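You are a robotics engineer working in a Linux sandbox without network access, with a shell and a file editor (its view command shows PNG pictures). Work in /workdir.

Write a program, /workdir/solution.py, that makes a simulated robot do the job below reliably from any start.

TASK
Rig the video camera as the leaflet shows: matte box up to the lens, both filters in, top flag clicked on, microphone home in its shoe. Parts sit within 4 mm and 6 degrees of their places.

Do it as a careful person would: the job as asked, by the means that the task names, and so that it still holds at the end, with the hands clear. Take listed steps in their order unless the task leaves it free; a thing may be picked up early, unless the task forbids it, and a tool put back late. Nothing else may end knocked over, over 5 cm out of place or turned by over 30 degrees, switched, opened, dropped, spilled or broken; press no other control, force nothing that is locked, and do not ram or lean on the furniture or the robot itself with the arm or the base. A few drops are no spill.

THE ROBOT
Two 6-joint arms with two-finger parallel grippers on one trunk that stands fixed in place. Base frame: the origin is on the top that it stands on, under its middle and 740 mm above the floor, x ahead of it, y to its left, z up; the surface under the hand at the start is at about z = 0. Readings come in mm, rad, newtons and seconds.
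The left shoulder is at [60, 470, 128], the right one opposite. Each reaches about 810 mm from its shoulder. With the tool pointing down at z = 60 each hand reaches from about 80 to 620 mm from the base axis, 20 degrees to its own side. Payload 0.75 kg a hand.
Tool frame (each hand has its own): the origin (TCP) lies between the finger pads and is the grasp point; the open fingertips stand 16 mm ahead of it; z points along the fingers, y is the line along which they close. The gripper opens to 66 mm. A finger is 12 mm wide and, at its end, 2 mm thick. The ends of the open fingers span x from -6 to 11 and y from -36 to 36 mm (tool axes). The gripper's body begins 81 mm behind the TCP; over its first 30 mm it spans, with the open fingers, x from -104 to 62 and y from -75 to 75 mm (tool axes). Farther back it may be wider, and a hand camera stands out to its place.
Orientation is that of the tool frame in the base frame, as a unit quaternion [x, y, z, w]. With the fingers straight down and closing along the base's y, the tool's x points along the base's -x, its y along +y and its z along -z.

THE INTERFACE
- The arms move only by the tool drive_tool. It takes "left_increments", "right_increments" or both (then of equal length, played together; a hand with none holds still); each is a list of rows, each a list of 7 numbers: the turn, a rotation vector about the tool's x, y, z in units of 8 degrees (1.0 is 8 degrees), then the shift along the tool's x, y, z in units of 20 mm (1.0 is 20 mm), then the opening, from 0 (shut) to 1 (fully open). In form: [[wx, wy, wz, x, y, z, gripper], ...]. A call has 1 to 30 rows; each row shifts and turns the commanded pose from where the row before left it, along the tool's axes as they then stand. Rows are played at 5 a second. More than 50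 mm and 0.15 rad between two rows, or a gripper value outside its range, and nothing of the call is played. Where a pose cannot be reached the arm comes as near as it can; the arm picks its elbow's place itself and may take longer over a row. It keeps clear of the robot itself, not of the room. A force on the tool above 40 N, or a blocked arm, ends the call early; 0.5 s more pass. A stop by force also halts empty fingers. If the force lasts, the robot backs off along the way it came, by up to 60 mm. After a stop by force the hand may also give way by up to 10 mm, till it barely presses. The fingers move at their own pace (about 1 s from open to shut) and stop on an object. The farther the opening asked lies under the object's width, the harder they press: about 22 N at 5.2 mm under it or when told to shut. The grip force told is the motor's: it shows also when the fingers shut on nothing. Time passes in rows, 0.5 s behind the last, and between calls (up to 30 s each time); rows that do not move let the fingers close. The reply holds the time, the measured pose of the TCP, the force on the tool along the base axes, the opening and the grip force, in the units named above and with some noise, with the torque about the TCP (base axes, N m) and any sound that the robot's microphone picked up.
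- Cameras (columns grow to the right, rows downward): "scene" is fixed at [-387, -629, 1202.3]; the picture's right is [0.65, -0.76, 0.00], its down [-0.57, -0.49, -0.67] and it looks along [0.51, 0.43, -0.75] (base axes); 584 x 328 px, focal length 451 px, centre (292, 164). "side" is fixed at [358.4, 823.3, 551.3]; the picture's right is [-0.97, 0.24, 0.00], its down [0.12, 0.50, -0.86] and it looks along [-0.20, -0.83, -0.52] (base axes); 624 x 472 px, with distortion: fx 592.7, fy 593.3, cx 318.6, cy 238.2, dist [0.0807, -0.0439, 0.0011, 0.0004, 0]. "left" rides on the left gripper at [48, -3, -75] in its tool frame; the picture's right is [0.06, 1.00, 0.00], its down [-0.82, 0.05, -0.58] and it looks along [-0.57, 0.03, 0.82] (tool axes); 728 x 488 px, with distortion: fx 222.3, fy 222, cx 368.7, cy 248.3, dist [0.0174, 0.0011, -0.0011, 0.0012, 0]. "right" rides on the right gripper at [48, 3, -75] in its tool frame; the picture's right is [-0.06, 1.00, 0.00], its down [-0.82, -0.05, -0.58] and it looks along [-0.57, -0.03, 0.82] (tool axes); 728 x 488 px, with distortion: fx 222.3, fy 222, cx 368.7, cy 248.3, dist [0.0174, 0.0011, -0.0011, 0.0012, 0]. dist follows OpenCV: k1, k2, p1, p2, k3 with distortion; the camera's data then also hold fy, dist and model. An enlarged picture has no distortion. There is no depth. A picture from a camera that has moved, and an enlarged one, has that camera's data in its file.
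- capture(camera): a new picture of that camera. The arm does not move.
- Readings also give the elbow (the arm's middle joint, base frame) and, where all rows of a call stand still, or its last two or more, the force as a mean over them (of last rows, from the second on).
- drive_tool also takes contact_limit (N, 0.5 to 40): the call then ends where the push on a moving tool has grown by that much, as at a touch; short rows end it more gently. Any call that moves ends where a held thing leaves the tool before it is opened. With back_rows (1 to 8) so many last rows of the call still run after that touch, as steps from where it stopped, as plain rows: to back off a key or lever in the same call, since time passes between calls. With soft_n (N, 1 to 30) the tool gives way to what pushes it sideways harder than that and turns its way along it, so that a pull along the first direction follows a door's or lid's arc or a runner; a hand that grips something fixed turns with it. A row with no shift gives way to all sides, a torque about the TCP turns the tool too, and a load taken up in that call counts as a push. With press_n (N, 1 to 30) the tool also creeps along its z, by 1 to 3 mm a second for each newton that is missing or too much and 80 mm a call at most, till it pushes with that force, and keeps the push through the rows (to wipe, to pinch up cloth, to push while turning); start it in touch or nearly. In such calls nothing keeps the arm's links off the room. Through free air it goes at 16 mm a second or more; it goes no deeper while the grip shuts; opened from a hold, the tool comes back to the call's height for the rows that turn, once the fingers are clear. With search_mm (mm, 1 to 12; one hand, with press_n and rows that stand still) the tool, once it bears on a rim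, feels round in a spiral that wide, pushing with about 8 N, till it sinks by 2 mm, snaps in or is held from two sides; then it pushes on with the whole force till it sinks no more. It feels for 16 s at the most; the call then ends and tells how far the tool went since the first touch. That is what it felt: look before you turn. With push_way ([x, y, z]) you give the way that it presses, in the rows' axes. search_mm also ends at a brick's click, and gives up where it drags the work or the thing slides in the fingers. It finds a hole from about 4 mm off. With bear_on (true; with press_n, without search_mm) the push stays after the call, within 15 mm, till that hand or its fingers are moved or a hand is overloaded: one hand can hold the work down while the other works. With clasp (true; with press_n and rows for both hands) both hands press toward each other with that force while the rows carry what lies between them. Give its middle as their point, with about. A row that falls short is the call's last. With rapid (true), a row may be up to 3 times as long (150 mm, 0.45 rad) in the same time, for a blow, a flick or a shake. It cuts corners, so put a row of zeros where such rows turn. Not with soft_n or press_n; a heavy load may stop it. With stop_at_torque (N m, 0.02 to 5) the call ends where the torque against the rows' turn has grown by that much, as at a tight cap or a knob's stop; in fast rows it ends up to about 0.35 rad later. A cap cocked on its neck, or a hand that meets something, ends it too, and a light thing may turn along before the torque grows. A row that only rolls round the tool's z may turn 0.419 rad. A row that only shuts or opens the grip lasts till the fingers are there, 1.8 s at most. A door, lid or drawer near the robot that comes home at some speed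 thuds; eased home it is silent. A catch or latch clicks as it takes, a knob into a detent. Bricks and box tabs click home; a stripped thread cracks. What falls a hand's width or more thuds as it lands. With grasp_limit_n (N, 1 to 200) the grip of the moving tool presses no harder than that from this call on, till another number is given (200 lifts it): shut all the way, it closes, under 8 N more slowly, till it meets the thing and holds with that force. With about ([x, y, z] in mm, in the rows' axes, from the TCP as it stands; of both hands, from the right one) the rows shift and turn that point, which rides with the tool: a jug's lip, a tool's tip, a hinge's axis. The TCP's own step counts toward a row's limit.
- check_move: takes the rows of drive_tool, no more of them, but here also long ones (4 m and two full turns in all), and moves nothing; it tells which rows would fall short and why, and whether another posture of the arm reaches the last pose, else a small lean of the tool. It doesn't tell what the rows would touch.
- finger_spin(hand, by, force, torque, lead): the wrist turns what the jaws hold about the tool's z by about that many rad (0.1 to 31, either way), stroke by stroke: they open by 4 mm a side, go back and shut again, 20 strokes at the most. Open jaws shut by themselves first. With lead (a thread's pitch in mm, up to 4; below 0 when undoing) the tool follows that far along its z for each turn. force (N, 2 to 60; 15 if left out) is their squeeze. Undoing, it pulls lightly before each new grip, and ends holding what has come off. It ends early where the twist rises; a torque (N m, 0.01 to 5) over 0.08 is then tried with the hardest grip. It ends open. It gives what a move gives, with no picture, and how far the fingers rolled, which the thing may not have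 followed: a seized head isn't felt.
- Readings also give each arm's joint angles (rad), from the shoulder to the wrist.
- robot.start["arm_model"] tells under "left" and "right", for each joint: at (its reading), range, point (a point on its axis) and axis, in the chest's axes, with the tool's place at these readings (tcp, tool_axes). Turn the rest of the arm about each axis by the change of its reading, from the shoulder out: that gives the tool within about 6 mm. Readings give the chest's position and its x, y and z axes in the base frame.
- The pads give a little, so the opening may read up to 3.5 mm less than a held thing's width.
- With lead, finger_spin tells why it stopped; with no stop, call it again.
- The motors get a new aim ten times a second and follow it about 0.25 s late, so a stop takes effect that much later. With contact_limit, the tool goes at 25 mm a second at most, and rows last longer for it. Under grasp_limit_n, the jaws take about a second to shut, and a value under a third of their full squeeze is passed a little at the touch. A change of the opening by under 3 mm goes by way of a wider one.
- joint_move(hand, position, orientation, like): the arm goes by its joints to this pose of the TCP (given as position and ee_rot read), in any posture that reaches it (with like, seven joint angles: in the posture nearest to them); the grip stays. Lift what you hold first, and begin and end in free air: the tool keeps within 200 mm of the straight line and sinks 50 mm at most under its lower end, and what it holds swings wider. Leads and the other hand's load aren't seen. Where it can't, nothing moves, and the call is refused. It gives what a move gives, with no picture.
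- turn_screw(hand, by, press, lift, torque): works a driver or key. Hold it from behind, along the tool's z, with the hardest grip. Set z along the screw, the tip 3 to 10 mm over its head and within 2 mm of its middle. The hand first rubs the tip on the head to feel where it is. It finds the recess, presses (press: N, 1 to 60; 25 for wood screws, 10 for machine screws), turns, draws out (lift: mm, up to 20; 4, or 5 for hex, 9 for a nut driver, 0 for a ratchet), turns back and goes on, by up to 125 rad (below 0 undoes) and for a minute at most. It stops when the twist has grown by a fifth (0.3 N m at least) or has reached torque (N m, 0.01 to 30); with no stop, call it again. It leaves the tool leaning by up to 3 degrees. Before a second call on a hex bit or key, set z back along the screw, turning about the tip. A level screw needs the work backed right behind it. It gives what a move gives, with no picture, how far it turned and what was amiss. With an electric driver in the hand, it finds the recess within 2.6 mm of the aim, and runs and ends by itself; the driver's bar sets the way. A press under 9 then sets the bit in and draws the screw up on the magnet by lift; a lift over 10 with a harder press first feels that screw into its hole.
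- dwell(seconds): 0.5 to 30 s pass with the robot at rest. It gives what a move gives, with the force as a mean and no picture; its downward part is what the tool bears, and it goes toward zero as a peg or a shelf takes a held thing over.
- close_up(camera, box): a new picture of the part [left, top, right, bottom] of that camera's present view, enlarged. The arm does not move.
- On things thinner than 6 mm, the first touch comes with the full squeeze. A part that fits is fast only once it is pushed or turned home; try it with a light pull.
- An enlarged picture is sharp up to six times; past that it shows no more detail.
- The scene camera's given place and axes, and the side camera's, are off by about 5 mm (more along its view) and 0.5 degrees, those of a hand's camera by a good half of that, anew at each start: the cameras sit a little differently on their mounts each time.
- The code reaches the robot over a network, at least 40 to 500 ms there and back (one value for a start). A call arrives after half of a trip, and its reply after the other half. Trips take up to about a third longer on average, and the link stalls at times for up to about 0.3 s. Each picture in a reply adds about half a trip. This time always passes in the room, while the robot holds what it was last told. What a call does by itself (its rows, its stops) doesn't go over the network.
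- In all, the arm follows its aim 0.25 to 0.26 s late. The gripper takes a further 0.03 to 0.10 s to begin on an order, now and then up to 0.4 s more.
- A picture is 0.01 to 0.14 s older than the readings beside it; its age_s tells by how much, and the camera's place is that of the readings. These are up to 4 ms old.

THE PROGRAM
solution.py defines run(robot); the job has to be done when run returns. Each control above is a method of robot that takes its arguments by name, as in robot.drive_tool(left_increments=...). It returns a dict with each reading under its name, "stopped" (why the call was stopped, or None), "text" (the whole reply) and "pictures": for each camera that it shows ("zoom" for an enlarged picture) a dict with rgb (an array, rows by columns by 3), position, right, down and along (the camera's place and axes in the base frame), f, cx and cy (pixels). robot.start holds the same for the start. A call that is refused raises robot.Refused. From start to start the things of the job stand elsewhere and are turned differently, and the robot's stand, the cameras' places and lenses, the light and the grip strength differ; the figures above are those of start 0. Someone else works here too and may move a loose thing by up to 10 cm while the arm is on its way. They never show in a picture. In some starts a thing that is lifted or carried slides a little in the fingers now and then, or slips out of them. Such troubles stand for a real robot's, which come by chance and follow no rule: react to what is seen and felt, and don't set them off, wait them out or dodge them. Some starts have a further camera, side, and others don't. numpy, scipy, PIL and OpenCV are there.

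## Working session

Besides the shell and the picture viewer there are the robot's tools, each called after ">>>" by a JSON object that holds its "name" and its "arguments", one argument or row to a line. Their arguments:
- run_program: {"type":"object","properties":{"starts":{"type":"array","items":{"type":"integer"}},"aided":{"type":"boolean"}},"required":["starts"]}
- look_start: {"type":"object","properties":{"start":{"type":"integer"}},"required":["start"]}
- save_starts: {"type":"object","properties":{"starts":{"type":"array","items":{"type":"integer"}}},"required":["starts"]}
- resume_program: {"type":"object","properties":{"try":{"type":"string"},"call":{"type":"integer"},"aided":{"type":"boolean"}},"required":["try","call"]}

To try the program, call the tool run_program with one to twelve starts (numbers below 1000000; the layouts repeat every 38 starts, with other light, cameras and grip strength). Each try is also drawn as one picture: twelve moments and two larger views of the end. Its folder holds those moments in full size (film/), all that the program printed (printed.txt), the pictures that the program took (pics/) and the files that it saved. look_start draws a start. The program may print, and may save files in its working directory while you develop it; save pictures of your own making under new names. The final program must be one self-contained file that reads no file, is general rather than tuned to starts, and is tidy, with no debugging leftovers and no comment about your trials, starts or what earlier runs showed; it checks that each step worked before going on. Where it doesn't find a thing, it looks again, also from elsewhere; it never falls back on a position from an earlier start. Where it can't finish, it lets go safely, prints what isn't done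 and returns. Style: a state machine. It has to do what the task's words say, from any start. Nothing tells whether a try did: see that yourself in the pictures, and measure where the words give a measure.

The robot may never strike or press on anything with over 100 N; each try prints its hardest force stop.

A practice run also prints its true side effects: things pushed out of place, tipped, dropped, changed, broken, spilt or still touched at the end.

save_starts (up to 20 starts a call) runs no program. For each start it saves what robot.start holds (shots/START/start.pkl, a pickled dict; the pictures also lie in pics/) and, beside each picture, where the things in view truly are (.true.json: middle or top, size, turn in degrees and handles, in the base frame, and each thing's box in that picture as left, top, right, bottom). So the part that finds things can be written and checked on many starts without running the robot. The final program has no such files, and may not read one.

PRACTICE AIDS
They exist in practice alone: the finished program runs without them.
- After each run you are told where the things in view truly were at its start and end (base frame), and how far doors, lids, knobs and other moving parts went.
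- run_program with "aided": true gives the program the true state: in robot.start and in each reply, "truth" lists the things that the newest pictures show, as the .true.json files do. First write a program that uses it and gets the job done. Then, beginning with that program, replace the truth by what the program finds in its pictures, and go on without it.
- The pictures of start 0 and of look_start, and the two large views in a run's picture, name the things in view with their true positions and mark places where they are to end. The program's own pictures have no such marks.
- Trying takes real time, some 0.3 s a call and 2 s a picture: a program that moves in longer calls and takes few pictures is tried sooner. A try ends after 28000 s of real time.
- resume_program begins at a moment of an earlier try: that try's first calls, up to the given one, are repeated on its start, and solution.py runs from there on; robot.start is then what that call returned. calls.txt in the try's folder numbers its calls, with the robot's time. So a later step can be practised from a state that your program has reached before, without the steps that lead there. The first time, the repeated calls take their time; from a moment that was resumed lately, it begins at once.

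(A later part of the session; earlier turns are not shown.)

```bash
cd /workdir && cat src/a_geom.py src/b_shape.py src/c_models.py
```

```text
import collections
import functools
import itertools

import cv2
import numpy as np
from scipy.sparse.csgraph import dijkstra
from scipy.spatial import ConvexHull
from scipy.spatial.distance import cdist
from scipy.spatial.transform import Rotation

# ---------------------------------------------------------------- geometry

X, Y, Z = np.eye(3)
DEG = np.pi / 180


def rot(v):
    return cv2.Rodrigues(np.asarray(v, float))[0]


def rotvec(R):
    return Rotation.from_matrix(R[:3, :3]).as_rotvec()


def pose(R=None, p=(0, 0, 0)):
    T = np.eye(4)
    if R is not None:
        T[:3, :3] = R
    T[:3, 3] = p
    return T


def shift(x=0.0, y=0.0, z=0.0):
    return pose(None, (x, y, z))


def turn(v):
    return pose(rot(v))


def inv(T):
    return pose(T[:3, :3].T, -T[:3, :3].T @ T[:3, 3])


def apply(T, P):
    return np.asarray(P, float) @ T[:3, :3].T + T[:3, 3]


def norm(v):
    return np.linalg.norm(v, axis=-1)


def unit(v):
    v = np.asarray(v, float)
    return v / np.maximum(norm(v), 1e-12)[..., None]


def nudge(d):
    """The pose of a shift and a rotation vector, given as six numbers."""
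    return pose(rot(d[3:]), d[:3])


def offset(T):
    return np.r_[T[:3, 3], rotvec(T)]


def adjoint(T):
    """Carries a small motion from the axes of T to those that T is given in."""
    R = T[:3, :3]
    A = np.zeros((6, 6))
    A[:3, :3] = A[3:, 3:] = R
    A[:3, 3:] = np.cross(T[:3, 3], R.T).T
    return A


def upright(up):
    """The shortest turn that brings a direction to the vertical."""
    axis = np.cross(up, Z)
    return turn(np.arccos(np.clip(up[2], -1, 1)) * (unit(axis) if axis.any() else Y))


def directions(n):
    """So many directions, spread evenly."""
    z, a = 1 - (2 * np.arange(n) + 1) / n, 2.39996 * np.arange(n)
    return np.c_[np.sqrt(1 - z * z) * np.cos(a), np.sqrt(1 - z * z) * np.sin(a), z]


def corners(*spans):
    return np.array(list(itertools.product(*spans)), float)


def spread6(mm, degrees):
    """Six standard deviations: three of place and three of turn."""
    return np.r_[np.broadcast_to(mm, 3), np.broadcast_to(degrees, 3) * DEG]


# ------------------------------------------------------------------ shapes

class Shape:
    """A rigid thing: convex solids that hide what lies behind them, and points along its edges."""

    STEP = 1.43

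    def __init__(self):
        self.planes, self.hulls, self.paints, self.rows = [], [], [], []

    def solid(self, normals, points, paint):
        normals, points = np.array(normals, float), np.array(points, float)
        self.planes.append(np.c_[normals, (points @ normals.T).max(0)])
        self.hulls.append(points)
        self.paints.append(paint)

    def hull(self, points, paint='black'):
        self.solid(np.unique(ConvexHull(points).equations[:, :3].round(3), axis=0), points, paint)

    def mark(self, at, along, out, spread, radius, weight, owner):
        """Edge points: the surface curves round `at` with `radius`, its normals within acos(spread) of `out`."""
        rows = np.empty((len(at), 14))
        rows[:, 0:3], rows[:, 3:6], rows[:, 6:9] = at, along, out
        rows[:, 9:] = spread, radius, weight, owner, len(self.rows)
        self.rows.append(rows)

    def line(self, a, b, out, spread=2.0, radius=0.0, weight=1.0, owner=-1):
        a, b = np.array(a, float), np.array(b, float)
        n = max(1, int((norm(b - a) - 1.1) / self.STEP))
        s = (np.arange(n)[:, None] + 1.0) / (n + 1)
        self.mark(a + s * (b - a), unit(b - a), out, spread, radius, weight, owner)

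    def outline(self, points, out, weight=1.0):
        for a, b in zip(points, np.roll(points, -1, 0)):
            self.line(a, b, out, weight=weight)

    def ring(self, centre, axis, radius, lean=0.0, spread=2.0, weight=1.0, owner=-1):
        """A circle; the surface's normal there leans outward from the axis by `lean`."""
        e = spokes(axis, max(10, int(2 * np.pi * radius / self.STEP)))
        out = np.cos(lean) * axis + np.sin(lean) * e
        self.mark(np.array(centre) + radius * e, np.cross(axis, e), out, spread, 0.0, weight, owner)

    def block(self, xs, ys, zs, paint, bevel=0.0, weight=1.0):
        spans = np.sort([xs, ys, zs], 1).astype(float)
        self.solid([X, -X, Y, -Y, Z, -Z], corners(*spans), paint)
        core = spans + [bevel, -bevel]
        for k, i, j in itertools.product(range(3), (0, 1), (0, 1)):
            u, v = (k + 1) % 3, (k + 2) % 3
            ends, out = np.empty((2, 3)), np.zeros(3)
            ends[:, k], ends[:, u], ends[:, v] = core[k], core[u, i], core[v, j]
            out[u], out[v] = 2 * i - 1, 2 * j - 1
            self.line(*ends, unit(out), 0.707, bevel, weight, len(self.planes) - 1)

    def turned(self, origin, axis, profile, paint, weight=1.0):
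        """A convex turned part; the profile lists (place along the axis, radius)."""
        origin, e = np.array(origin, float), spokes(axis, 12)
        self.solid([*e, axis, -axis], np.vstack([origin + s * axis + r * e for s, r in profile]), paint)
        owner, leans = len(self.planes) - 1, [np.pi]
        for (s0, r0), (s1, r1) in zip(profile, profile[1:]):
            leans.append(np.arctan2(s1 - s0, r0 - r1))
            for side in (1, -1) if r0 == r1 else ():
                self.line(origin + s0 * axis, origin + s1 * axis, side * e[0], -1.0, r0, weight, owner)
        for (s, r), a, b in zip(profile, leans, leans[1:] + [0.0]):
            self.ring(origin + s * axis, axis, r, (a + b) / 2, np.cos((a - b) / 2), weight, owner)

    def plate(self, polygon, zs, paint):
        """A convex polygon, counter-clockwise, drawn out along z."""
        a = np.c_[polygon, np.zeros(len(polygon))]
        b = np.roll(a, -1, 0)
        outs = unit(np.cross(b - a, Z))
        self.solid([*outs, Z, -Z], [*(a + zs[0] * Z), *(a + zs[1] * Z)], paint)
        for p, q, out in zip(a, b, outs):
            for z, side in zip(zs, (-Z, Z)):
                self.line(p + z * Z, q + z * Z, unit(out + side), 0.707, 0.0, 1.0, len(self.planes) - 1)

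    def done(self):
        """Stacks the solids and drops edges where two of them meet flush."""
        self.first = np.cumsum([0] + [len(p) for p in self.planes[:-1]])
        self.planes = np.vstack(self.planes)
        self.points = np.vstack(self.hulls)
        self.low, self.high = self.points.min(0), self.points.max(0)
        self.middle = (self.low + self.high) / 2
        self.reach = norm(self.points - self.middle).max()
        rows = np.vstack(self.rows) if self.rows else np.zeros((0, 14))
        out, side = rows[:, 6:9], np.cross(rows[:, 3:6], rows[:, 6:9])
        apex = rows[:, :3] + 1.414 * rows[:, 10:11] * out
        filled = sum((self.depth(apex + 0.4 * d) > 0).astype(int) for d in (out, side, -side))
        square = abs(rows[:, 9] - 0.707) < 0.01
        rows[square & (filled == 2), 9] = 1.5
        self.rows = rows[(~square | (filled == 0) | (filled == 2)) & (rows[:, 11] > 0)]
        return self

    def skin(self):
        """Points spread over the solids, for judging clearance."""
        share = np.linspace(0, 1, 9)[:, None, None, None]
        P = np.vstack([(share * h[:, None] + (1 - share) * h).reshape(-1, 3) for h in self.hulls])
        P = P[np.argsort(-norm(P - self.middle))]
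        return P[np.unique(np.floor(P / (6 + 0.13 * self.reach)), axis=0, return_index=True)[1]]

    def flesh(self):
        """For each kind of paint, points spread inside the solids that bear it."""
        random, found = np.random.default_rng(0), {}
        for hull, paint in zip(self.hulls, self.paints):
            count = int(np.prod(np.sort(np.ptp(hull, axis=0))[1:]) / 10)
            inside = random.dirichlet(np.full(len(hull), 2.5 / len(hull)), count) @ hull
            found.setdefault('plain' if paint in ('black', 'grey', 'steel') else paint, []).extend(inside)
        return {paint: random.permutation(P)[:32] for paint, P in found.items() if paint not in ('glass', 'wood')}

    def depth(self, P):
        """About how deep the points lie inside (negative outside)."""
        d = self.planes[:, 3] - P @ self.planes[:, :3].T
        return np.minimum.reduceat(d, self.first, 1).max(1)

    def entry(self, eye, P, grow):
        """For each point and solid, where on the way from the eye to the point the solid begins (inf: missed)."""
        den = (P - eye) @ self.planes[:, :3].T
        den[abs(den) < 1e-9] = 1e-9
        t = (self.planes[:, 3] + grow - self.planes[:, :3] @ eye) / den
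        enter = np.maximum.reduceat(np.where(den < 0, t, -np.inf), self.first, 1)
        leave = np.minimum.reduceat(np.where(den > 0, t, np.inf), self.first, 1)
        return np.where((enter < leave) & (enter > 0), enter, np.inf)

    def hit(self, eye, P, grow):
        """Where on the way from the eye to each point, 0 to 1, the shape begins (over 1: it is not in the way)."""
        ray, found = P - eye, np.full(len(P), np.inf)
        nearest = np.clip(ray @ (self.middle - eye) / (ray * ray).sum(1), 0, 1)
        close = norm(eye + nearest[:, None] * ray - self.middle) < self.reach + 2 * grow
        if close.any():
            found[close] = self.entry(eye, P[close], grow).min(1)
        return found

    def resting(self, up):
        """The pose in which the shape lies on the table with this direction of it upward."""
        T = upright(up)
        return shift(z=-apply(T, self.points)[:, 2].min()) @ T

    def contour(self, eye):
        """Where each edge point appears from the eye, whether it is on a silhouette, and whether it faces the eye."""
        at, along, out = self.rows[:, :3], self.rows[:, 3:6], self.rows[:, 6:9]
        spread, radius = self.rows[:, 9], self.rows[:, 10]
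        back = eye - at
        back -= along * (back * along).sum(1)[:, None]
        lean = np.minimum(radius / np.maximum(norm(back), 1e-6), 0.9)[:, None]
        back = unit(back)
        n = np.cross(along, back)
        n *= np.where((n * out).sum(1) < 0, -1, 1)[:, None]
        n = n * np.sqrt(1 - lean ** 2) + back * lean
        rim = (n * out).sum(1) >= spread
        front = (unit(eye - at) * out).sum(1) > np.where(spread > 1.8, 0.15, np.where(spread > 1, -0.6, 0.0))
        return at + radius[:, None] * np.where(rim[:, None], n, out), rim, rim | (front & (radius < 2) & (abs(spread - 0.97) > 0.035))

    def unhidden(self, eye, k, P):
        """Which of the edge points k, lying at P, no other solid of the shape hides."""
        hit = self.entry(eye, P, -0.12) < 1
        owner = self.rows[k, 12].astype(int)
        hit[np.flatnonzero(owner >= 0), owner[owner >= 0]] = False
        return ~hit.any(1)


def spokes(axis, n):
    u = unit(np.cross(axis, Y if abs(axis[1]) < 0.9 else X))
    a = 2 * np.pi * np.arange(n)[:, None] / n
    return np.cos(a) * u + np.sin(a) * np.cross(axis, u)


# ------------------------------------------------------------------ models
# Each thing's x points the way the lens does, and its origin lies under its middle.

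def rig_shape():
    s = Shape()
    s.block((-125.1, 79.7), (-55, 55), (2, 13), 'steel', 1.4, 0.6)
    s.block((-100, -20.3), (-44.7, 44.7), (13, 55.3), 'black', 1.5)
    s.block((-85, -36), (-28, 28), (55.3, 79.5), 'steel', 1.2, 0.3)
    s.block((-110.35, -10.35), (-40, 40), (79.5, 167.9), 'grey', 4.9)
    s.turned((0, 0, 122.55), X, [(-10.35, 29.4), (57.8, 29.4), (59.05, 27.85)], 'black')
    s.ring((59.05, 0, 122.55), X, 23.05)
    s.ring((-25.1, -40, 146.7), -Y, 7.2)
    s.outline([(-102.5, -40, 113), (-42.3, -40, 113), (-42.3, -40, 155.6), (-102.5, -40, 155.6)], -Y)
    for side in (-1, 1):
        s.turned((0, 30.1 * side, 37.2), X, [(-20.3, 7.5), (122.85, 7.5), (125, 6)], 'steel')
        s.block((-77.4, -47.4), (10.6 * side, 13.45 * side), (167.9, 171.9), 'steel', 0.4)
        s.block((-75.4, -47.4), (7 * side, 13.45 * side), (171.9, 175), 'steel', 0.4)
    s.block((-47.4, -43.4), (-13.45, 13.45), (167.9, 175), 'steel', 0.4)
    return s.done()


def box_shape():
    s = Shape()
    wide, slot, floor, top = 46, 37.9, 59.85, 141.85
    s.block((-27.95, 11.9), (-wide, wide), (0, 31.85), 'black')
    s.block((-25.9, -0.15), (-15.8, 15.8), (31.85, 54.9), 'black', 1.3)
    for side in (-1, 1):
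        s.ring((-27.95, 30.1 * side, 15.85), -X, 7.9, weight=2)
        s.ring((11.9, 30.1 * side, 15.85), X, 7.9, weight=2)
        s.block((-28, 1.6), (slot * side, wide * side), (floor, top), 'black', 0.65)
        s.block((1.6, 28), (43.05 * side, wide * side), (57.9, 137), 'black', 0.65)
        s.block((-15.3, -11.1), (30.2 * side, slot * side), (floor, top), 'black', 0.65, 0.5)
        s.turned((17, 12 * side, 0), Z, [(top, 2.95), (148.85, 2.95), (150, 1.8)], 'steel')
    for xs in ((-28, -24.1), (-2.45, 1.6)):
        s.block(xs, (-slot, slot), (125.85, top), 'black', 0.65)
        s.block(xs, (-slot, slot), (floor, 75.9), 'black', 0.65)
        for side in (-1, 1):
            s.block(xs, (25 * side, slot * side), (75.9, 125.85), 'black', 0.65)
    s.block((-28, 1.6), (-wide, wide), (54.9, floor), 'black', 0.65)
    s.block((1.6, 28), (-wide, wide), (54.9, 57.9), 'black', 0.65)
    s.block((1.6, 28), (-wide, wide), (137, top), 'black', 0.65)
    return s.done()


def filter_shape(colour, side):
    s = Shape()
    s.block((-4, 4), (-37, 37), (0, 12), colour, 1.15)
    s.block((-4, 4), (-37, 37), (67.9, 81.9), colour, 1.15)
    s.block((-4, 4), (-37, -28), (12, 67.9), colour, 1.15)
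    s.block((-4, 4), (28, 37), (12, 67.9), colour, 1.15)
    s.block((-1, 1), (-28, 28), (12, 67.9), 'glass')
    s.block((-4, 4), (8 * side, 34.05 * side), (81.9, 106), colour, 2.1)
    return s.done()


def stand_shape():
    s = Shape()
    s.block((-55, 55), (-52, 52), (0, 29.9), 'wood')
    for x in (-24, 24):
        s.outline([(x - 5, -38.1, 29.9), (x + 5, -38.1, 29.9), (x + 5, 38.1, 29.9), (x - 5, 38.1, 29.9)], Z)
    return s.done()


def flag_shape():
    s = Shape()
    s.block((-35.5, -17.5), (-21, 21), (0, 15.9), 'grey')
    half = [(-17.5, 46.05), (28.7, 55.05), (32.3, 54.45), (34.9, 52.15), (35.8, 49.05)]
    s.plate([(x, -y) for x, y in half] + half[::-1], (0, 1.8), 'black')
    for y, (z, out) in itertools.product((-12.1, 12.1), ((0, -Z), (15.9, Z))):
        s.outline([(-30, y - 3.47, z), (-23, y - 3.47, z), (-23, y + 3.47, z), (-30, y + 3.47, z)], out, 2)
    return s.done()


def mic_shape():
    s = Shape()
    s.block((-6.1, 17.9), (-10, 10), (0, 3.4), 'black', 0.4)
    s.block((-2.1, 13.85), (-5.95, 5.95), (3.4, 22), 'black', 0.6)
    s.turned((0, 0, 30), X, [(-39.35, 10.25), (-38.25, 11.5), (0.85, 11.5)], 'black')
    s.turned((0, 0, 30), X, [(0.85, 11.9), (3.9, 14), (34.85, 14), (41, 11)], 'orange')
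    return s.done()


def leaflet_shape():
    s = Shape()
    face = np.array([(-210, -96, 1), (210, -96, 1), (210, 53, 265), (-210, 53, 265)])
    out = unit(np.cross(face[1] - face[0], face[2] - face[1]))
    s.hull([*face, *(face - 3 * out)], 'paper')
    s.hull([(x, y, z) for x in (-200, 200) for y, z in ((-90, 0), (96, 0), (20, 195))], 'paper')
    s.outline(face, out, 2)
    return s.done()


@functools.lru_cache(None)
def hand_shape(gap):
    """The gripper in its tool frame; its edges are those of the fingers that its own camera sees."""
    s = Shape()
    tip = [(-1.35, 0, 15), (8.25, 0, 15), (-1.35, 2.5, 15), (8.25, 2.5, 15)]
    knuckle = [(-22.7, 5.8, -45), (20.7, 5.8, -45), (-22.7, 27.5, -45), (20.7, 27.5, -45)]
    for side in (-1, 1):
        def placed(points):
            return (np.array(points) + [0, gap / 2, 0]) * [1, side, 1]
        s.hull(placed(tip + knuckle))
        s.hull(placed([*knuckle, *corners((-26, 26), (6, 40), (-42, -84))]))
        for a, b in (((-1.35, 0, 15), (-22.7, 5.8, -45)), ((8.25, 0, 14.9), (-1.35, 0, 15)),
                     ((8.25, 2.55, 14.9), (15.5, 17.1, -20)), ((4.1, 2.6, -12), (7.85, 4.35, -30))):
            s.line(*placed([a, b]), unit([1, -0.5 * side, -1]), weight=2)
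    for spans in (((-30, 25), (-75, 75), (-118, -84)), ((-38, 30), (-38, 38), (-225, -118)),
                  ((-114, -38), (-26, 26), (-165, -98)), ((25, 66), (-16, 16), (-105, -86))):
        s.hull(corners(*spans))
    return s.done()


def post_shape(*lengths):
    """Round bars, each given by its ends and its radius."""
    s = Shape()
    for a, b, radius in lengths:
        along = np.subtract(b, a)
        s.turned(a, unit(along), [(0, radius), (norm(along), radius)], 'black', 0)
    return s.done()


SHAPES = {'rig': rig_shape(), 'box': box_shape(), 'stand': stand_shape(), 'flag': flag_shape(), 'mic': mic_shape(),
          'red': filter_shape('red', -1), 'blue': filter_shape('blue', 1), 'leaflet': leaflet_shape()}
LIMB = post_shape((-35 * Z, 335 * Z, 48))
PEDESTAL = post_shape((-128 * Z, -115 * Z, 110), (-115 * Z, -45 * Z, 70), (-45 * Z, 20 * Z, 50))
TRUNK = post_shape((0 * Z, 60 * Z, 48), (60 * Z, 105 * Z, 38), ((-14, 0, 100), (-168, 0, 564), 22),
                   ((-168, 0, 564), (-168, 0, 720), 22), ((-130, -50, 665), (-130, 50, 665), 35))

# Where each part belongs: on what, and where in the frame of that.
PLACES = {'box': ('rig', shift(87.05, 0, 21.35)),
          'red': ('box', shift(-19.65, 0, 60.85)),
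          'blue': ('box', shift(-6.8, 0, 60.85)),
          'flag': ('box', shift(43.5, 0, 141.85)),
          'mic': ('rig', shift(-65.3, 0, 168.1))}
IN_STAND = {'red': shift(24, 0, 8), 'blue': shift(-24, 0, 8)}
TITLES = {'rig': 'video camera', 'box': 'matte box', 'red': 'red filter', 'blue': 'blue filter', 'flag': 'top flag',
          'mic': 'microphone', 'stand': 'filter stand', 'leaflet': 'leaflet'}
```

```bash
cd /workdir && cat src/d_image.py src/e_arm.py
```

```text
# ---------------------------------------------------------------- pictures

class Lens:
    """How a camera maps points to pixels."""

    def __init__(self, f, size=(600, 600), centre=(300, 300), dist=np.zeros(5)):
        self.width, self.height = size
        self.f, self.centre, self.dist = f * np.ones(2), np.array(centre, float), np.array(dist, float)

    def bend(self, xy):
        k1, k2, p1, p2, k3 = self.dist
        x, y = xy[..., 0], xy[..., 1]
        r2 = np.minimum(x * x + y * y, 4.5)
        radial = 1 + r2 * (k1 + r2 * (k2 + r2 * k3))
        return np.stack([x * radial + 2 * p1 * x * y + p2 * (r2 + 2 * x * x),
                         y * radial + 2 * p2 * x * y + p1 * (r2 + 2 * y * y)], -1)

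    def project(self, P):
        xy = np.clip(P[..., :2] / np.maximum(P[..., 2:], 1e-3), -50, 50)
        return (self.bend(xy) if self.dist.any() else xy) * self.f + self.centre

    def rays(self, uv):
        seen = (np.asarray(uv, float) - self.centre) / self.f
        xy = seen.copy()
        for _ in range(6):
            xy += seen - self.bend(xy)
        return np.concatenate([xy, np.ones_like(xy[..., :1])], -1)

    def inside(self, uv, margin=3):
        return ((uv >= margin) & (uv <= [self.width - 1 - margin, self.height - 1 - margin])).all(-1)


def tone(rgb):
    """Brightness on a scale that brings out edges in the dark."""
    return 60 * np.log(rgb + 40)


class Picture(Lens):
    """A picture with its edge finding."""

    BINS = 12

    def __init__(self, data):
        self.rgb = np.asarray(data['rgb'], np.float32)
        super().__init__([data['f'], data.get('fy', data['f'])], self.rgb.shape[1::-1],
                         (data['cx'] - 0.5, data['cy'] - 0.5), data.get('dist', np.zeros(5)))
        self.cache = {}

    def edge_maps(self, slack):
        """For each direction, how near (on the scale of slack pixels) each place is to an edge that runs that way."""
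        cell = 1 if slack < 3 else 2
        if ('ridges', cell) not in self.cache:
            self.cache['ridges', cell] = self.ridges(cell)
        if slack not in self.cache:
            strength, angle = self.cache['ridges', cell]
            maps = np.zeros((self.BINS,) + strength.shape, np.float32)
            for k in range(self.BINS):
                runs = abs((angle - np.pi * k / self.BINS + np.pi / 2) % np.pi - np.pi / 2) < 0.3
                for level in (1.0, 2.5):
                    far = cv2.distanceTransform(np.uint8(~(runs & (strength > level))), cv2.DIST_L2, 3)
                    maps[k] += 0.5 * np.exp(-0.5 * np.minimum(far * (cell / slack), 9) ** 2)
                maps[k] -= 0.7 * cv2.blur(maps[k], (int(12 * slack / cell) | 1,) * 2)
            maps[:, [0, -1]] = maps[:, :, [0, -1]] = 0.1
            self.cache[slack] = maps
        return self.cache[slack], cell

    def ridges(self, cell):
        smooth = cv2.GaussianBlur(tone(self.rgb), (0, 0), 0.5 + 0.5 * cell)[::cell, ::cell]
        gx, gy = (cv2.Scharr(smooth, cv2.CV_32F, *d) / 32 for d in ((1, 0), (0, 1)))
        xx, yy, xy = (gx * gx).sum(2), (gy * gy).sum(2), (gx * gy).sum(2)
        size, angle = np.sqrt(xx + yy), 0.5 * np.arctan2(2 * xy, xx - yy)
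        v, u = np.indices(size.shape, np.float32)
        crest = np.ones(size.shape, bool)
        for side in (1, -1):
            crest &= size >= cv2.remap(size, u + side * np.cos(angle), v + side * np.sin(angle), cv2.INTER_LINEAR)
        floor = cv2.medianBlur(np.uint8(np.minimum(size * 40, 255)), 21) / np.float32(40)
        return crest * size / (0.7 + 2.2 * np.minimum(floor, 1.5)), angle

    def closeness(self, uv, normal, slack):
        """Edge support for points uv (..., n, 2) whose edges have the given normals."""
        maps, cell = self.edge_maps(slack)
        k = np.rint(np.arctan2(normal[..., 1], normal[..., 0]) * self.BINS / np.pi).astype(int) % self.BINS
        u = np.clip(uv[..., 0] / cell + 0.5, 0, maps.shape[2] - 1).astype(int)
        v = np.clip(uv[..., 1] / cell + 0.5, 0, maps.shape[1] - 1).astype(int)
        return maps[k, v, u]

    def crossings(self, uv, normal, reach):
        """The three clearest edges across each point's normal: their distances in pixels and their clearness, 0 to 1."""
        steps = np.arange(-reach - 4, reach + 5)
        tangent = normal[:, ::-1] * [1, -1]
        profile = 0
        for aside in (-2.4, -1.2, 0, 1.2, 2.4):
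            at = np.float32((uv + aside * tangent)[:, None] + steps[:, None] * normal[:, None])
            profile = profile + cv2.remap(self.rgb, at, None, cv2.INTER_LINEAR, borderMode=cv2.BORDER_REPLICATE) / 5
        slope, contrast = (norm(2 * (p[:, 3:-1] - p[:, 1:-3]) + p[:, 4:] - p[:, :-4]) / 8 for p in (profile, tone(profile)))
        left, mid, right = slope[:, :-2], slope[:, 1:-1], slope[:, 2:]
        noise = 0.45 + 1.8 * np.minimum(np.percentile(contrast, 30, axis=1, keepdims=True), 0.8)
        size = np.where((mid >= left) & (mid > right) & (contrast[:, 1:-1] > noise), contrast[:, 1:-1], 0)
        where = steps[3:-3] + 0.5 * (right - left) / np.maximum(2 * mid - left - right, 1e-6)
        best = np.argsort(-size, 1)[:, :3]
        size, where = np.take_along_axis(size, best, 1), np.take_along_axis(where, best, 1)
        clear = np.clip((size / noise - 1) / 1.5, 0, 1) * np.sqrt(size / np.maximum(size[:, :1], 1e-6))
        return np.where(size > 0, where, 0), clear


class Sight:
    """The edge points of a shape as one picture should show them, with how they move as the shape does."""

    def __init__(self, picture, shape, T, blockers=(), most=600, spacing=3.5):
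        eye = inv(T)[:3, 3]
        P, rim, facing = shape.contour(eye)
        k, P, rim = np.flatnonzero(facing), P[facing], rim[facing]
        C = apply(T, P)
        uv = picture.project(C)
        run = picture.project(C + 0.1 * shape.rows[k, 3:6] @ T[:3, :3].T) - uv
        lot = (k * 0.618034) % 1 / np.clip(norm(run) * 10 * shape.STEP / spacing, 1e-6, 1.0)
        in_frame = picture.inside(uv) & (C[:, 2] > 20)
        keep = in_frame & (lot < 1)
        keep &= lot < 2.5 * most / max(keep.sum(), 1)
        keep[keep] = shape.unhidden(eye, k[keep], P[keep])
        open_to_view = keep.sum()
        for other, B, grow in blockers:
            keep[keep] = other.hit(inv(B)[:3, 3], apply(inv(B), C[keep] - (0.5 + grow) * unit(C[keep])), grow) > 1
        self.share = keep.sum() / max(open_to_view, 1) * in_frame.sum() / max(len(k), 1)
        if keep.sum() > most:
            keep &= lot < np.sort(lot[keep])[most]
        self.index, self.points, self.rim, self.uv = k[keep], P[keep], rim[keep], uv[keep]
        self.normal = unit(run[keep])[:, ::-1] * [1, -1]
        self.scale = picture.f[0] / C[keep, 2]
        self.weight = shape.rows[self.index, 11] * np.where(self.rim, 1.0, 0.5)
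        self.blur = np.where(self.rim, 0.08, 0.1 + 0.5 * shape.rows[self.index, 10]) * self.scale
        edge = shape.rows[self.index, 13].astype(int)
        self.precision = self.weight / (0.3 + 0.5 * np.bincount(edge)[edge] * (0.04 + self.blur ** 2))
        slide = np.stack([picture.project(C[keep] + 0.01 * T[:3, i]) - self.uv for i in range(3)], -1) * 100
        self.flow = np.concatenate([slide, np.cross(self.points[:, None], slide)], -1)
        self.across = np.einsum('ni,nij->nj', self.normal, self.flow)

    def __len__(self):
        return len(self.uv)


# -------------------------------------------------------------------- arms

OTHER = {'left': 'right', 'right': 'left'}
NO_PUSH = np.zeros((2, 3))


class Setback(Exception):
    """A step did not work."""


class Arm:
    """Kinematics and joint-space motion of one arm; both arms count their angles the same way round."""

    GIVE = np.array([6.0, 3.4, 3.2, 15.0, 5.0, 20.0]) * 1e-3        # rad per N m
    FRICTION = np.array([4.2, 2.0, 6.5, 2.0, 2.5, 3.5]) * 1e-3      # rad
    LEVER = np.array([450, 500, 350, 200, 200, 50])
    FULL_GAP = 66.0

    def __init__(self, robot, name):
        self.robot, self.name = robot, name
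        model, used = robot.start['arm_model'][name], [0, 1, 3, 4, 5, 6]
        shoulder, elbow, wrist = np.array(model['point'])[[1, 3, 5]]
        self.shoulder = shoulder + np.round(robot.start['chest position'])
        self.upper, self.fore, self.tool = norm(elbow - shoulder), norm(wrist - elbow), norm(model['tcp'] - wrist)
        self.crook = model['at'][3] - np.arccos(unit(elbow - shoulder) @ unit(wrist - elbow))
        self.low, self.high = np.array(model['range'])[used].T + [[0.1], [-0.1]]
        self.low[2], self.low[4] = self.crook + 0.3, 0.2
        self.clicked = False
        self.take(robot.start)
        self.aim, self.opening, self.aim_known = self.reading, self.gap, False
        self.learnt = np.zeros((6, 2))
        self.learnt_doubt = np.tile(np.diag([2e-3, 1.2e-3]) ** 2, (6, 1, 1))

    def frames(self, q):
        """The tool's pose, and each joint's axis with a point on it."""
        waist = rot(q[0] * Z)
        elbow = self.shoulder + self.upper * waist @ rot((q[1] + self.crook) * Y) @ Z
        fore = waist @ rot((q[1] + q[2]) * Y) @ rot(q[3] * Z)
        wrist = elbow + self.fore * fore[:, 2]
        R = fore @ rot(q[4] * Y) @ rot(q[5] * Z)
        axes = np.array([Z, waist[:, 1], waist[:, 1], fore[:, 2], fore[:, 1], R[:, 2]])
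        points = np.array([self.shoulder, self.shoulder, elbow, wrist, wrist, wrist])
        return pose(R, wrist + self.tool * R[:, 2]), axes, points

    def forward(self, q):
        return self.frames(q)[0]

    def inverse(self, T):
        w = T[:3, 3] - self.tool * T[:3, 2] - self.shoulder
        bend = np.arccos(np.clip((w @ w - self.upper ** 2 - self.fore ** 2) / (2 * self.upper * self.fore), -1, 1))
        lean = np.arctan2(np.hypot(w[0], w[1]), w[2])
        lean -= np.arctan2(self.fore * np.sin(bend), self.upper + self.fore * np.cos(bend))
        waist = np.arctan2(w[1], w[0])
        R = (rot(waist * Z) @ rot((lean + bend) * Y)).T @ T[:3, :3]
        return np.array([waist, lean - self.crook, bend + self.crook, np.arctan2(R[1, 2], R[0, 2]),
                         np.arccos(np.clip(R[2, 2], -1, 1)), np.arctan2(R[2, 1], -R[2, 0])])

    def leeway(self, q):
        """How far the joints stay from the ends of their useful range."""
        return min((q - self.low).min(), (self.high - q).min())

    def take(self, reply):
        self.note(pose(Rotation.from_quat(reply[self.name + '_ee_rot']).as_matrix(), reply[self.name + '_position']))
        self.gap = reply[self.name + '_finger_gap']
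        self.clicked |= any(sound in reply['text'].lower() for sound in ('click', 'snap'))

    def note(self, reading):
        self.reading, self.q = reading, self.inverse(reading)

    def play(self, aims):
        """Sends a row for each set of joint angles; tells why the robot stopped early, if it did."""
        rows = []
        for q in aims:
            T = self.forward(q)
            step, self.aim = offset(inv(self.aim) @ T), T
            n = int(max(norm(step[:3]) / 48, norm(step[3:]) / 0.145)) + 1
            for k in range(n):
                part = offset(inv(nudge(step * k / n)) @ nudge(step * (k + 1) / n))
                rows.append(np.r_[part[3:] / (8 * DEG), part[:3] / 20, np.clip(self.opening / self.FULL_GAP, 0, 1)].tolist())
        known, self.aim_known = self.aim_known, False
        for first in range(0, len(rows), 30):
            reply = self.robot.drive_tool(**{self.name + '_increments': rows[first:first + 30]})
            self.take(reply)
            if reply['stopped'] or 'as far as the arm can' in reply['text']:
                self.aim = self.forward(self.aim_for(self.q))
                return reply['stopped'] or 'out of reach'
        self.aim_known = known
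        return None

    def anchor(self):
        """Rows count from the commanded pose, which only a move to a given pose makes known. Needs free air."""
        T = self.forward(self.aim_for(self.q))
        try:
            self.take(self.robot.joint_move(hand=self.name, position=T[:3, 3].tolist(),
                                            orientation=Rotation.from_matrix(T[:3, :3]).as_quat().tolist()))
        except self.robot.Refused:
            return
        self.aim, self.aim_known = T, True

    def aim_for(self, q, way=0.0, push=NO_PUSH):
        """The command that brings the joints to q against weight and friction, and pushes: a force, a tool point."""
        T, axes, points = self.frames(q)
        torque = np.cross(axes, apply(T, push[1]) - points) @ push[0] / 1000
        for last, at, weight in ((2, points[1:3].mean(0), 7.8), (3, points[2:4].mean(0), 7.4), (6, apply(T, (-15, 0, -120)), 6.9)):
            torque[:last] += np.cross(axes, at - points)[:last, 2] * weight / 1000
        friction = self.FRICTION + self.learnt[:, 1]
        friction[1] += 1.3e-3 * abs(torque[1])
        return q + self.GIVE * torque + self.learnt[:, 0] + way * friction

    def grip(self, opening):
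        self.opening = opening
        self.play([self.aim_for(self.q)] * 5)

    def between(self, a, b, mm, angle):
        """Joint angles from a to b, in steps of the tool no longer than given."""
        poses = [self.forward(a + s * (b - a)) for s in np.linspace(0, 1, 7)]
        steps = np.array([offset(inv(A) @ B) for A, B in zip(poses, poses[1:])])
        n = int(np.ceil(6 * max(norm(steps[:, :3]).max() / mm, norm(steps[:, 3:]).max() / angle) + 1e-9))
        return [a + (b - a) * k / n for k in range(1, n + 1)]

    def travel(self, stations, pace=30.0):
        """Goes through the stations, starting and stopping gently."""
        if not self.aim_known:
            self.anchor()
        aims, a = [], self.q
        for b in stations:
            n = len(self.between(a, b, pace, pace * 0.0045)) + 2
            speed = np.minimum(np.minimum(np.arange(1, n + 1), np.arange(n, 0, -1)), 3)
            aims += [self.aim_for(a + s * (b - a)) for s in np.cumsum(speed) / speed.sum()]
            a = b
        stopped = self.play(aims + aims[-1:])
        if stopped:
            raise Setback(f'the {self.name} arm was stopped on its way ({stopped})')

    def creep(self, stations, pace=3.0, free=True, push=NO_PUSH):
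        """Moves finely: each joint is aimed ahead by what its friction takes, and relaxed at the end.

        In free air the result also refines what is known of each joint's sag and friction.
        """
        aims, a, way = [], self.q, np.zeros(6)
        for b in stations:
            turned = np.where(abs(b - a) * self.LEVER > 0.05, np.sign(b - a), way)
            steps = ([a] if (turned != way)[:3].any() else []) + self.between(a, b, pace, pace * 0.008)
            aims += [self.aim_for(q, turned, push) for q in steps]
            a, way = b, turned
        stopped = self.play(aims + aims[-1:] * 2 + [self.aim_for(a, 0.0, push)])
        for j in np.flatnonzero(way) if free and not stopped else ():
            row, doubt = np.array([1, way[j]]), self.learnt_doubt[j]
            doubt += np.diag([5e-4, 2.5e-4]) ** 2
            gain = doubt @ row / (row @ doubt @ row + 2e-3 ** 2)
            doubt -= np.outer(gain, row @ doubt)
            self.learnt[j] += gain * np.clip(a[j] - self.q[j], -8e-3, 8e-3)
        return stopped
```

```bash
cd /workdir && cat src/f_world.py src/g_search.py
```

```text
# ---------------------------------------------------------------- estimate

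class Fit:
    """The pose T of a shape in a camera's frame that best matches a picture's edges, near a guess."""

    def __init__(self, picture, shape, guess, covariance, blockers):
        self.picture, self.shape, self.guess, self.blockers = picture, shape, guess, blockers
        self.stiffness = np.linalg.inv(covariance)
        self.T, self.quality, self.count, self.surprise, self.information = guess, 0.0, 0, 0.0, np.zeros((6, 6))
        self.merit = -np.inf
        for start in self.candidates(guess, np.linalg.cholesky(covariance)):
            self.refine(start)

    def candidates(self, T, root):
        """A few rough poses, from a random search that narrows step by step."""
        sight = Sight(self.picture, self.shape, T, self.blockers, most=220)
        self.count = len(sight)
        if len(sight) < 12:
            return []
        random = np.random.default_rng(0)
        flow = sight.flow @ root
        power, modes = np.linalg.eigh(np.einsum('nik,nil->kl', flow, flow) / len(sight))
        pixels = np.sqrt(np.maximum(power, 1e-9))
        flow = np.float32(flow @ modes).reshape(-1, 6).T
        z = random.normal(size=(3000 if pixels[-1] > 8 else 600, 6)) * np.where(pixels > 0.7, 1.3, 0.5)
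        z[0] = 0
        wide = pixels[-1] > 20
        for slack in [s for s in (16, 8, 4, 2) if s <= max(2, pixels[-1]) and not (wide and s == 2)]:
            for _ in range(3):
                uv = sight.uv + (z @ flow).reshape(len(z), -1, 2)
                score = self.picture.closeness(uv, sight.normal, slack) @ sight.weight / sight.weight.sum()
                z = z[np.argsort(0.003 * (z * z).sum(1) - score)]
                leaders = z[distinct(z[:300] * pixels, 0.8 * slack, 14)]
                jitter = random.normal(size=(36 * len(leaders), 6)) * np.minimum(0.6, 0.5 * slack / pixels)
                z = np.vstack([leaders, np.repeat(leaders, 36, 0) + jitter])
        poses = [T @ nudge(root @ modes @ leader) for leader in leaders[distinct(leaders * pixels, 3, 3)]]
        if wide:
            narrow = root @ modes * np.minimum(0.8, 7 / pixels)
            return [closer for rough in poses[:2] for closer in self.candidates(rough, narrow)[:2]]
        return poses

    def refine(self, T):
        for width in (3.0, 1.8, 1.2):
            sight = Sight(self.picture, self.shape, T, self.blockers)
            if len(sight) < 12:
                return
            where, clear = self.picture.crossings(sight.uv, sight.normal, int(2 * width) + 3)
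            n, J = np.arange(len(sight)), sight.across
            gone, step = offset(inv(self.guess) @ T), np.zeros(6)
            for _ in range(4):
                agree = clear * np.exp(-0.5 * ((where - (J @ step)[:, None]) / np.hypot(width, sight.blur)[:, None]) ** 2)
                pick = agree.argmax(1)
                weight = agree[n, pick] * sight.precision
                information = J.T @ (J * weight[:, None])
                step = np.linalg.solve(information + self.stiffness, J.T @ (weight * where[n, pick]) - self.stiffness @ gone)
            T = T @ nudge(step)
        quality = agree[n, pick] @ sight.weight / sight.weight.sum()
        surprise = (gone + step) @ self.stiffness @ (gone + step)
        merit = quality - 0.002 * surprise - 2 / len(sight)
        if merit > self.merit:
            self.T, self.quality, self.count, self.surprise, self.merit = T, quality, len(sight), surprise, merit
            self.information = information


def distinct(points, apart, most):
    """The numbers of the first points that each lie that far from all earlier chosen ones."""
    chosen, free = [], np.ones(len(points), bool)
    while free.any() and len(chosen) < most:
        chosen.append(free.argmax())
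        free &= norm(points - points[chosen[-1]]) > apart
    return chosen


def seen_from(C, blockers):
    back = inv(C)
    return [(shape, back @ T, grow) for shape, T, grow in blockers]


class World:
    """One Kalman filter over the poses of things and cameras and the errors of the arms' readings."""

    OFFSET = np.array([1.2, 0.8, 1.0, 4.0, 2.0, 2.0]) * DEG
    PLAY = np.array([0.06, 0.06, 0.08, 0.25, 0.15, 0.25]) * DEG
    SAG = np.array([0.4, 0.5, 0.4]) * DEG
    FOOTING = np.array([3.0, 3.0, 1.5])

    def __init__(self, arms):
        self.arms = arms
        self.value, self.slot, self.parent, self.P = {}, {}, {}, np.zeros((0, 0))
        self.posture = {hand: arm.q for hand, arm in arms.items()}
        for hand in arms:
            self.put(hand, np.zeros(18), np.r_[self.OFFSET, self.PLAY, self.SAG, self.FOOTING])
        for name in SHAPES:
            self.put(name, IN_STAND.get(name, np.eye(4)), spread6((0.7, 0.7, 0.3), (0.2, 1.5, 0.7)),
                     'stand' if name in IN_STAND else None)
        self.lost = set(SHAPES) - set(IN_STAND)

    def put(self, name, value, spread, parent=None):
        if name not in self.slot:
            self.slot[name] = len(self.P) + np.arange(len(spread))
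            self.P = np.pad(self.P, (0, len(spread)))
        k = self.slot[name]
        self.P[k, :] = self.P[:, k] = 0
        self.P[k, k] = np.square(spread)
        self.value[name], self.parent[name] = value if name in self.arms else nudge(offset(value)), parent

    def loosen(self, name, spread, about=np.eye(4)):
        """Allows that a thing has moved by so much in the frame `about`, which is given in its own."""
        root = adjoint(about) * spread
        self.P[np.ix_(self.slot[name], self.slot[name])] += root @ root.T

    def unsettle(self, name, mm=5.0, degrees=5.0):
        """Allows that a thing has shifted where it is, and what it stands on has shifted on the table."""
        root = self.root(name)
        if root in SHAPES:
            self.loosen(root, spread6((mm, mm, 0), (0, 0, degrees)), pose(self.value[root][:3, :3].T, SHAPES[root].middle))
        if root != name:
            self.loosen(name, spread6(mm, degrees), shift(*SHAPES[name].middle))

    def attach(self, name, parent):
        T, G = self.relation(name, parent)
        F = np.eye(len(self.P))
        F[self.slot[name]] = G
        self.P = F @ self.P @ F.T
        self.value[name], self.parent[name] = nudge(offset(T)), parent

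    def things(self):
        """The things whose places are known."""
        return [name for name in SHAPES if self.root(name) not in self.lost]

    def root(self, name):
        return self.root(self.parent[name]) if self.parent[name] else name

    def follow_arms(self):
        """The play in the joints changes as they move."""
        for hand, arm in self.arms.items():
            keep = np.exp(-0.02 - abs(arm.q - self.posture[hand]).max() / 0.25)
            self.posture[hand] = arm.q
            k = self.slot[hand][6:12]
            self.value[hand][6:12] *= keep
            self.P[k, :] *= keep
            self.P[:, k] *= keep
            self.P[k, k] += (1 - keep ** 2) * self.PLAY ** 2

    @staticmethod
    def joint_errors(q):
        """How the true joint angles differ from those read, per unit of each error term."""
        upper, fore, tool = np.sin([q[1] + 0.2, q[1] + q[2], q[1] + q[2] + q[4] * np.cos(q[3])])
        sag = np.zeros((6, 3))
        sag[[1, 2, 4], [0, 1, 2]] = 0.7 * upper + 0.5 * fore + 0.1 * tool - 0.6, fore + 0.2 * tool - 0.9, tool
        return np.c_[np.eye(6), np.eye(6), sag, np.zeros((6, 3))]

    def hand_frames(self, hand, q):
        T, axes, points = self.arms[hand].frames(q + self.joint_errors(q) @ self.value[hand])
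        footing = self.value[hand][15:]
        return shift(*footing) @ T, axes, points + footing

    def joints_for(self, hand, T):
        """The joint readings at which the hand truly has the pose T."""
        q = self.arms[hand].inverse(shift(*-self.value[hand][15:]) @ T)
        return q - self.joint_errors(q - self.value[hand][:6]) @ self.value[hand]

    def locate(self, name):
        """A frame's pose, and how it moves, in its own axes, with the filter's state."""
        if name is None:
            return np.eye(4), np.zeros((6, len(self.P)))
        if name in self.arms:
            q = self.arms[name].q
            T, axes, points = self.hand_frames(name, q)
            own = np.r_[np.cross(points, axes).T, axes.T] @ self.joint_errors(q)
            own[:3, 15:] = np.eye(3)
            J = np.zeros((6, len(self.P)))
            J[:, self.slot[name]] = adjoint(inv(T)) @ own
            return T, J
        T, J = self.locate(self.parent[name])
        J = adjoint(inv(self.value[name])) @ J
        J[:, self.slot[name]] += np.eye(6)
        return T @ self.value[name], J

    def relation(self, name, frame):
        (A, JA), (B, JB) = self.locate(name), self.locate(frame)
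        T = inv(B) @ A
        return T, JA - adjoint(inv(T)) @ JB

    def where(self, name, frame=None):
        return self.relation(name, frame)[0]

    def doubt(self, name, frame, point=(0, 0, 0)):
        """Standard deviations of a thing's pose in a frame, taken at one of its points."""
        G = adjoint(shift(*-np.array(point, float))) @ self.relation(name, frame)[1]
        return np.sqrt(np.maximum(np.diag(G @ self.P @ G.T), 0))

    def covariance(self, name, frame):
        G = self.relation(name, frame)[1]
        return G @ self.P @ G.T + np.diag(spread6(0.01, 0.005) ** 2)

    def correct(self, name, frame, T, information):
        """Takes in that the thing has the pose T in the frame, with the given information matrix."""
        moved = np.zeros(len(self.P))
        for _ in range(3):
            now, G = self.relation(name, frame)
            gain = self.P @ G.T @ information @ np.linalg.inv(np.eye(6) + G @ self.P @ G.T @ information)
            step = gain @ (offset(inv(now) @ T) + G @ moved) - moved
            moved += step
            for key, value in self.value.items():
                d = step[self.slot[key]]
                self.value[key] = value + d if key in self.arms else value @ nudge(d)
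        self.P = self.P - gain @ G @ self.P
        self.P = (self.P + self.P.T) / 2

    def limbs(self, hand, q):
        shoulder, elbow, wrist = self.hand_frames(hand, q)[2][1:4]
        found = [(PEDESTAL, shift(*shoulder))]
        for a, b in ((shoulder, elbow), (elbow, wrist)):
            u, v = spokes(unit(b - a), 4)[:2]
            found.append((LIMB, pose(np.c_[u, v, unit(b - a)], a)))
        return found

    def shape(self, name):
        return hand_shape(round(self.arms[name].gap)) if name in self.arms else SHAPES[name]

    def blockers(self, name, camera, absent=None):
        """All that may stand between a camera and a thing: shapes, poses and margins."""
        found = [(TRUNK, np.eye(4), 6.0)]
        for hand in sorted(set(self.arms) - {absent}):
            found += [(shape, T, 6.0) for shape, T in self.limbs(hand, self.arms[hand].q)]
            if hand != name:
                found.append((self.shape(hand), self.where(hand), 0.7 if camera == hand else 2.0))
        return found + [(SHAPES[other], self.where(other), 0.0 if other in ('stand', 'box') else 0.3)
                        for other in self.things() if other != name]

    def fit(self, picture, eye, name, extra=0.0, within=1e3 * np.eye(6)):
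        """Fits a thing as far from its estimate as the doubt and `extra` allow, but not much beyond `within`."""
        shape = self.shape(name)
        slack, bound = (adjoint(shift(*shape.middle)) @ root for root in (np.diag(spread6(0.5, 0.4) + extra), within))
        covariance = 2 * self.covariance(name, eye) + slack @ slack.T
        covariance = np.linalg.inv(np.linalg.inv(covariance) + np.linalg.inv(bound @ bound.T))
        blockers = seen_from(self.where(eye), self.blockers(name, self.parent[eye]))
        return Fit(picture, shape, self.where(name, eye), covariance, blockers)

    def absorb(self, fit, eye, name):
        """Takes a fit in, less the pull of its guess, and with no more trust than the models deserve."""
        H = fit.information + 1e-4 * fit.stiffness
        gone = offset(inv(fit.guess) @ fit.T)
        T = fit.T @ nudge(np.linalg.solve(H + 0.3 * fit.stiffness, fit.stiffness @ gone))
        middle = fit.shape.middle
        root = np.c_[adjoint(shift(*middle)) * spread6(0.08, 0.05), np.r_[0.003 * (inv(T)[:3, 3] - middle), 0, 0, 0]]
        self.correct(name, eye, T, np.linalg.inv(np.linalg.inv(H) + root @ root.T))


# ------------------------------------------------------------------ search

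class Search:
    """Where a thing that rests on the table may be, going by the colours and edges in one picture."""

    TABLE = np.array([(-40, 680), (-640, 560)])
    CELL = 80

    def __init__(self, world, picture, eye, name, table=None):
        self.picture, self.shape, self.camera = picture, SHAPES[name], world.where(eye)
        self.blockers = seen_from(self.camera, world.blockers(name, world.parent[eye]))
        coarse = picture.rgb[::4, ::4]
        rays = picture.rays(np.indices(coarse.shape[:2]).reshape(2, -1).T[:, ::-1] * 4 + 1.5)
        ground = rays * np.minimum(self.camera[2, 3] / np.maximum(-rays @ self.camera[2, :3], 1e-6), 4000)[:, None]
        hit = np.min([shape.hit(inv(B)[:3, 3], apply(inv(B), ground), grow + 3) for shape, B, grow in self.blockers], 0)
        bare = (hit > 1) & (abs(apply(self.camera, ground) - [280, 0, 0]) < [300, 520, 1]).all(1)
        self.table = np.median(coarse.reshape(-1, 3)[bare | ~bare.any()], 0) + 1 if table is None else table
        depth = np.where(hit > 1, np.inf, hit * ground[:, 2] + 5).reshape(coarse.shape[:2])
        self.known = cv2.resize(depth, picture.rgb.shape[1::-1], interpolation=cv2.INTER_NEAREST)
        self.known[[0, -1]] = self.known[:, [0, -1]] = 0
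        self.stains = self.paint_maps()

    def paint_maps(self):
        """For each paint, how much each pixel looks like it, with the table's colour taken out."""
        rgb = cv2.GaussianBlur(self.picture.rgb, (0, 0), 0.8) / self.table
        light = rgb.mean(2)
        r, g, b = np.moveaxis(rgb, 2, 0) / (light + 0.1)
        plain = np.maximum((b - r - 0.05) / 0.12, (0.42 - light) / 0.15)
        maps = {'plain': np.minimum(plain, (0.8 - abs(r - b)) / 0.3), 'paper': np.minimum(b - r - 0.04, light - 0.3) / 0.1,
                'red': np.minimum(r - g - 0.3, 0.5 * (r - g) + b - g) / 0.25, 'blue': (b - r - 0.45) / 0.25,
                'orange': np.minimum(r - g - 0.25, g - b - 0.2) / 0.2}
        maps['plain'][np.isfinite(self.known) & (maps['plain'] > 0.3)] = np.nan
        return {paint: np.clip(value, 0, 1) for paint, value in maps.items()}

    def pixels(self, P):
        """The pixels of points in the camera's frame, as places and as indices, and which are out of sight."""
        uv = self.picture.project(P)
        u, v = (np.clip(uv[..., k] + 0.5, 0, self.known.shape[1 - k] - 1).astype(int) for k in (0, 1))
        return uv, (v, u), self.known[v, u] < abs(P[..., 2])

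    def stain(self, T, shifts=np.zeros((1, 3)), unseen=0.35):
        """How well the colours agree with the thing at T in the camera's frame, for each shift of it."""
        shares = []
        for paint, P in self.shape.flesh.items():
            _, index, hidden = self.pixels(apply(T, P) + shifts[:, None])
            value = self.stains[paint][index]
            shares.append(np.where(hidden | np.isnan(value), unseen, value).mean(1))
        return np.mean(shares, 0)

    def sweep(self, starts, gate=0.45):
        """The likeliest poses first, of those that come from turning and shifting these within a cell of the table."""
        back, found = inv(self.camera), []
        for start in starts:
            middle = apply(start, self.shape.middle)
            depth = apply(back, middle)[2]
            scale = self.picture.f[0] / max(depth, 80)
            slack = min((1.5, 3, 6, 12), key=lambda s: abs(np.log(s / scale / (2 + 0.045 * self.shape.reach))))
            n = int(np.ceil(self.CELL * scale / slack / 1.2))
            shifts = corners(*[((np.arange(n) + 0.5) / n - 0.5) * self.CELL] * 2, [0]) @ back[:3, :3].T
            poses = [back @ shift(*middle) @ turn(yaw * DEG * Z) @ shift(*-middle) @ start for yaw in range(0, 360, 15)]
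            if depth < 40 or max(self.stain(T, shifts[::3]).max() for T in poses[::5]) < gate - 0.03:
                continue
            for T in poses:
                stain = self.stain(T, shifts)
                if stain.max() > gate:
                    near, stain = shifts[stain > gate], stain[stain > gate]
                    score = self.support(T, near, near[stain.argmax()], slack) + 0.5 * stain
                    found.append((score.max(), self.camera @ shift(*near[score.argmax()]) @ T))
        return [T for _, T in sorted(found, key=lambda entry: -entry[0])]

    def support(self, T, shifts, typical, slack):
        """How well the edges agree with the thing at T in the camera's frame, for each shift of it."""
        sight = Sight(self.picture, self.shape, shift(*typical) @ T, most=120, spacing=1)
        if len(sight) < 12:
            return 0.0
        uv, _, hidden = self.pixels(apply(T, sight.points) + shifts[:, None])
        edges = np.where(hidden, 0.15, self.picture.closeness(uv, sight.normal, slack))
        return edges @ sight.weight / sight.weight.sum() * np.sqrt(sight.share)

    def centred(self, rest, point):
        return shift(*(point - apply(rest, self.shape.middle)[:len(point)])) @ rest

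    def all_over(self, rests, area=TABLE):
        """Starts for a sweep of the area."""
        cells = corners(*[np.arange(low + self.CELL / 2, high, self.CELL) for low, high in area])
        return [self.centred(rest, cell) for rest in rests for cell in cells]

    def in_line(self, rests, point):
        """Starts for a sweep round the line of sight through the point."""
        eye, heights = self.camera[:3, 3], [apply(rest, self.shape.middle)[2] for rest in rests]
        return [self.centred(rest, eye + (point - eye) * (eye[2] - z) / max(eye[2] - point[2], 1)) for rest, z in zip(rests, heights)]
```

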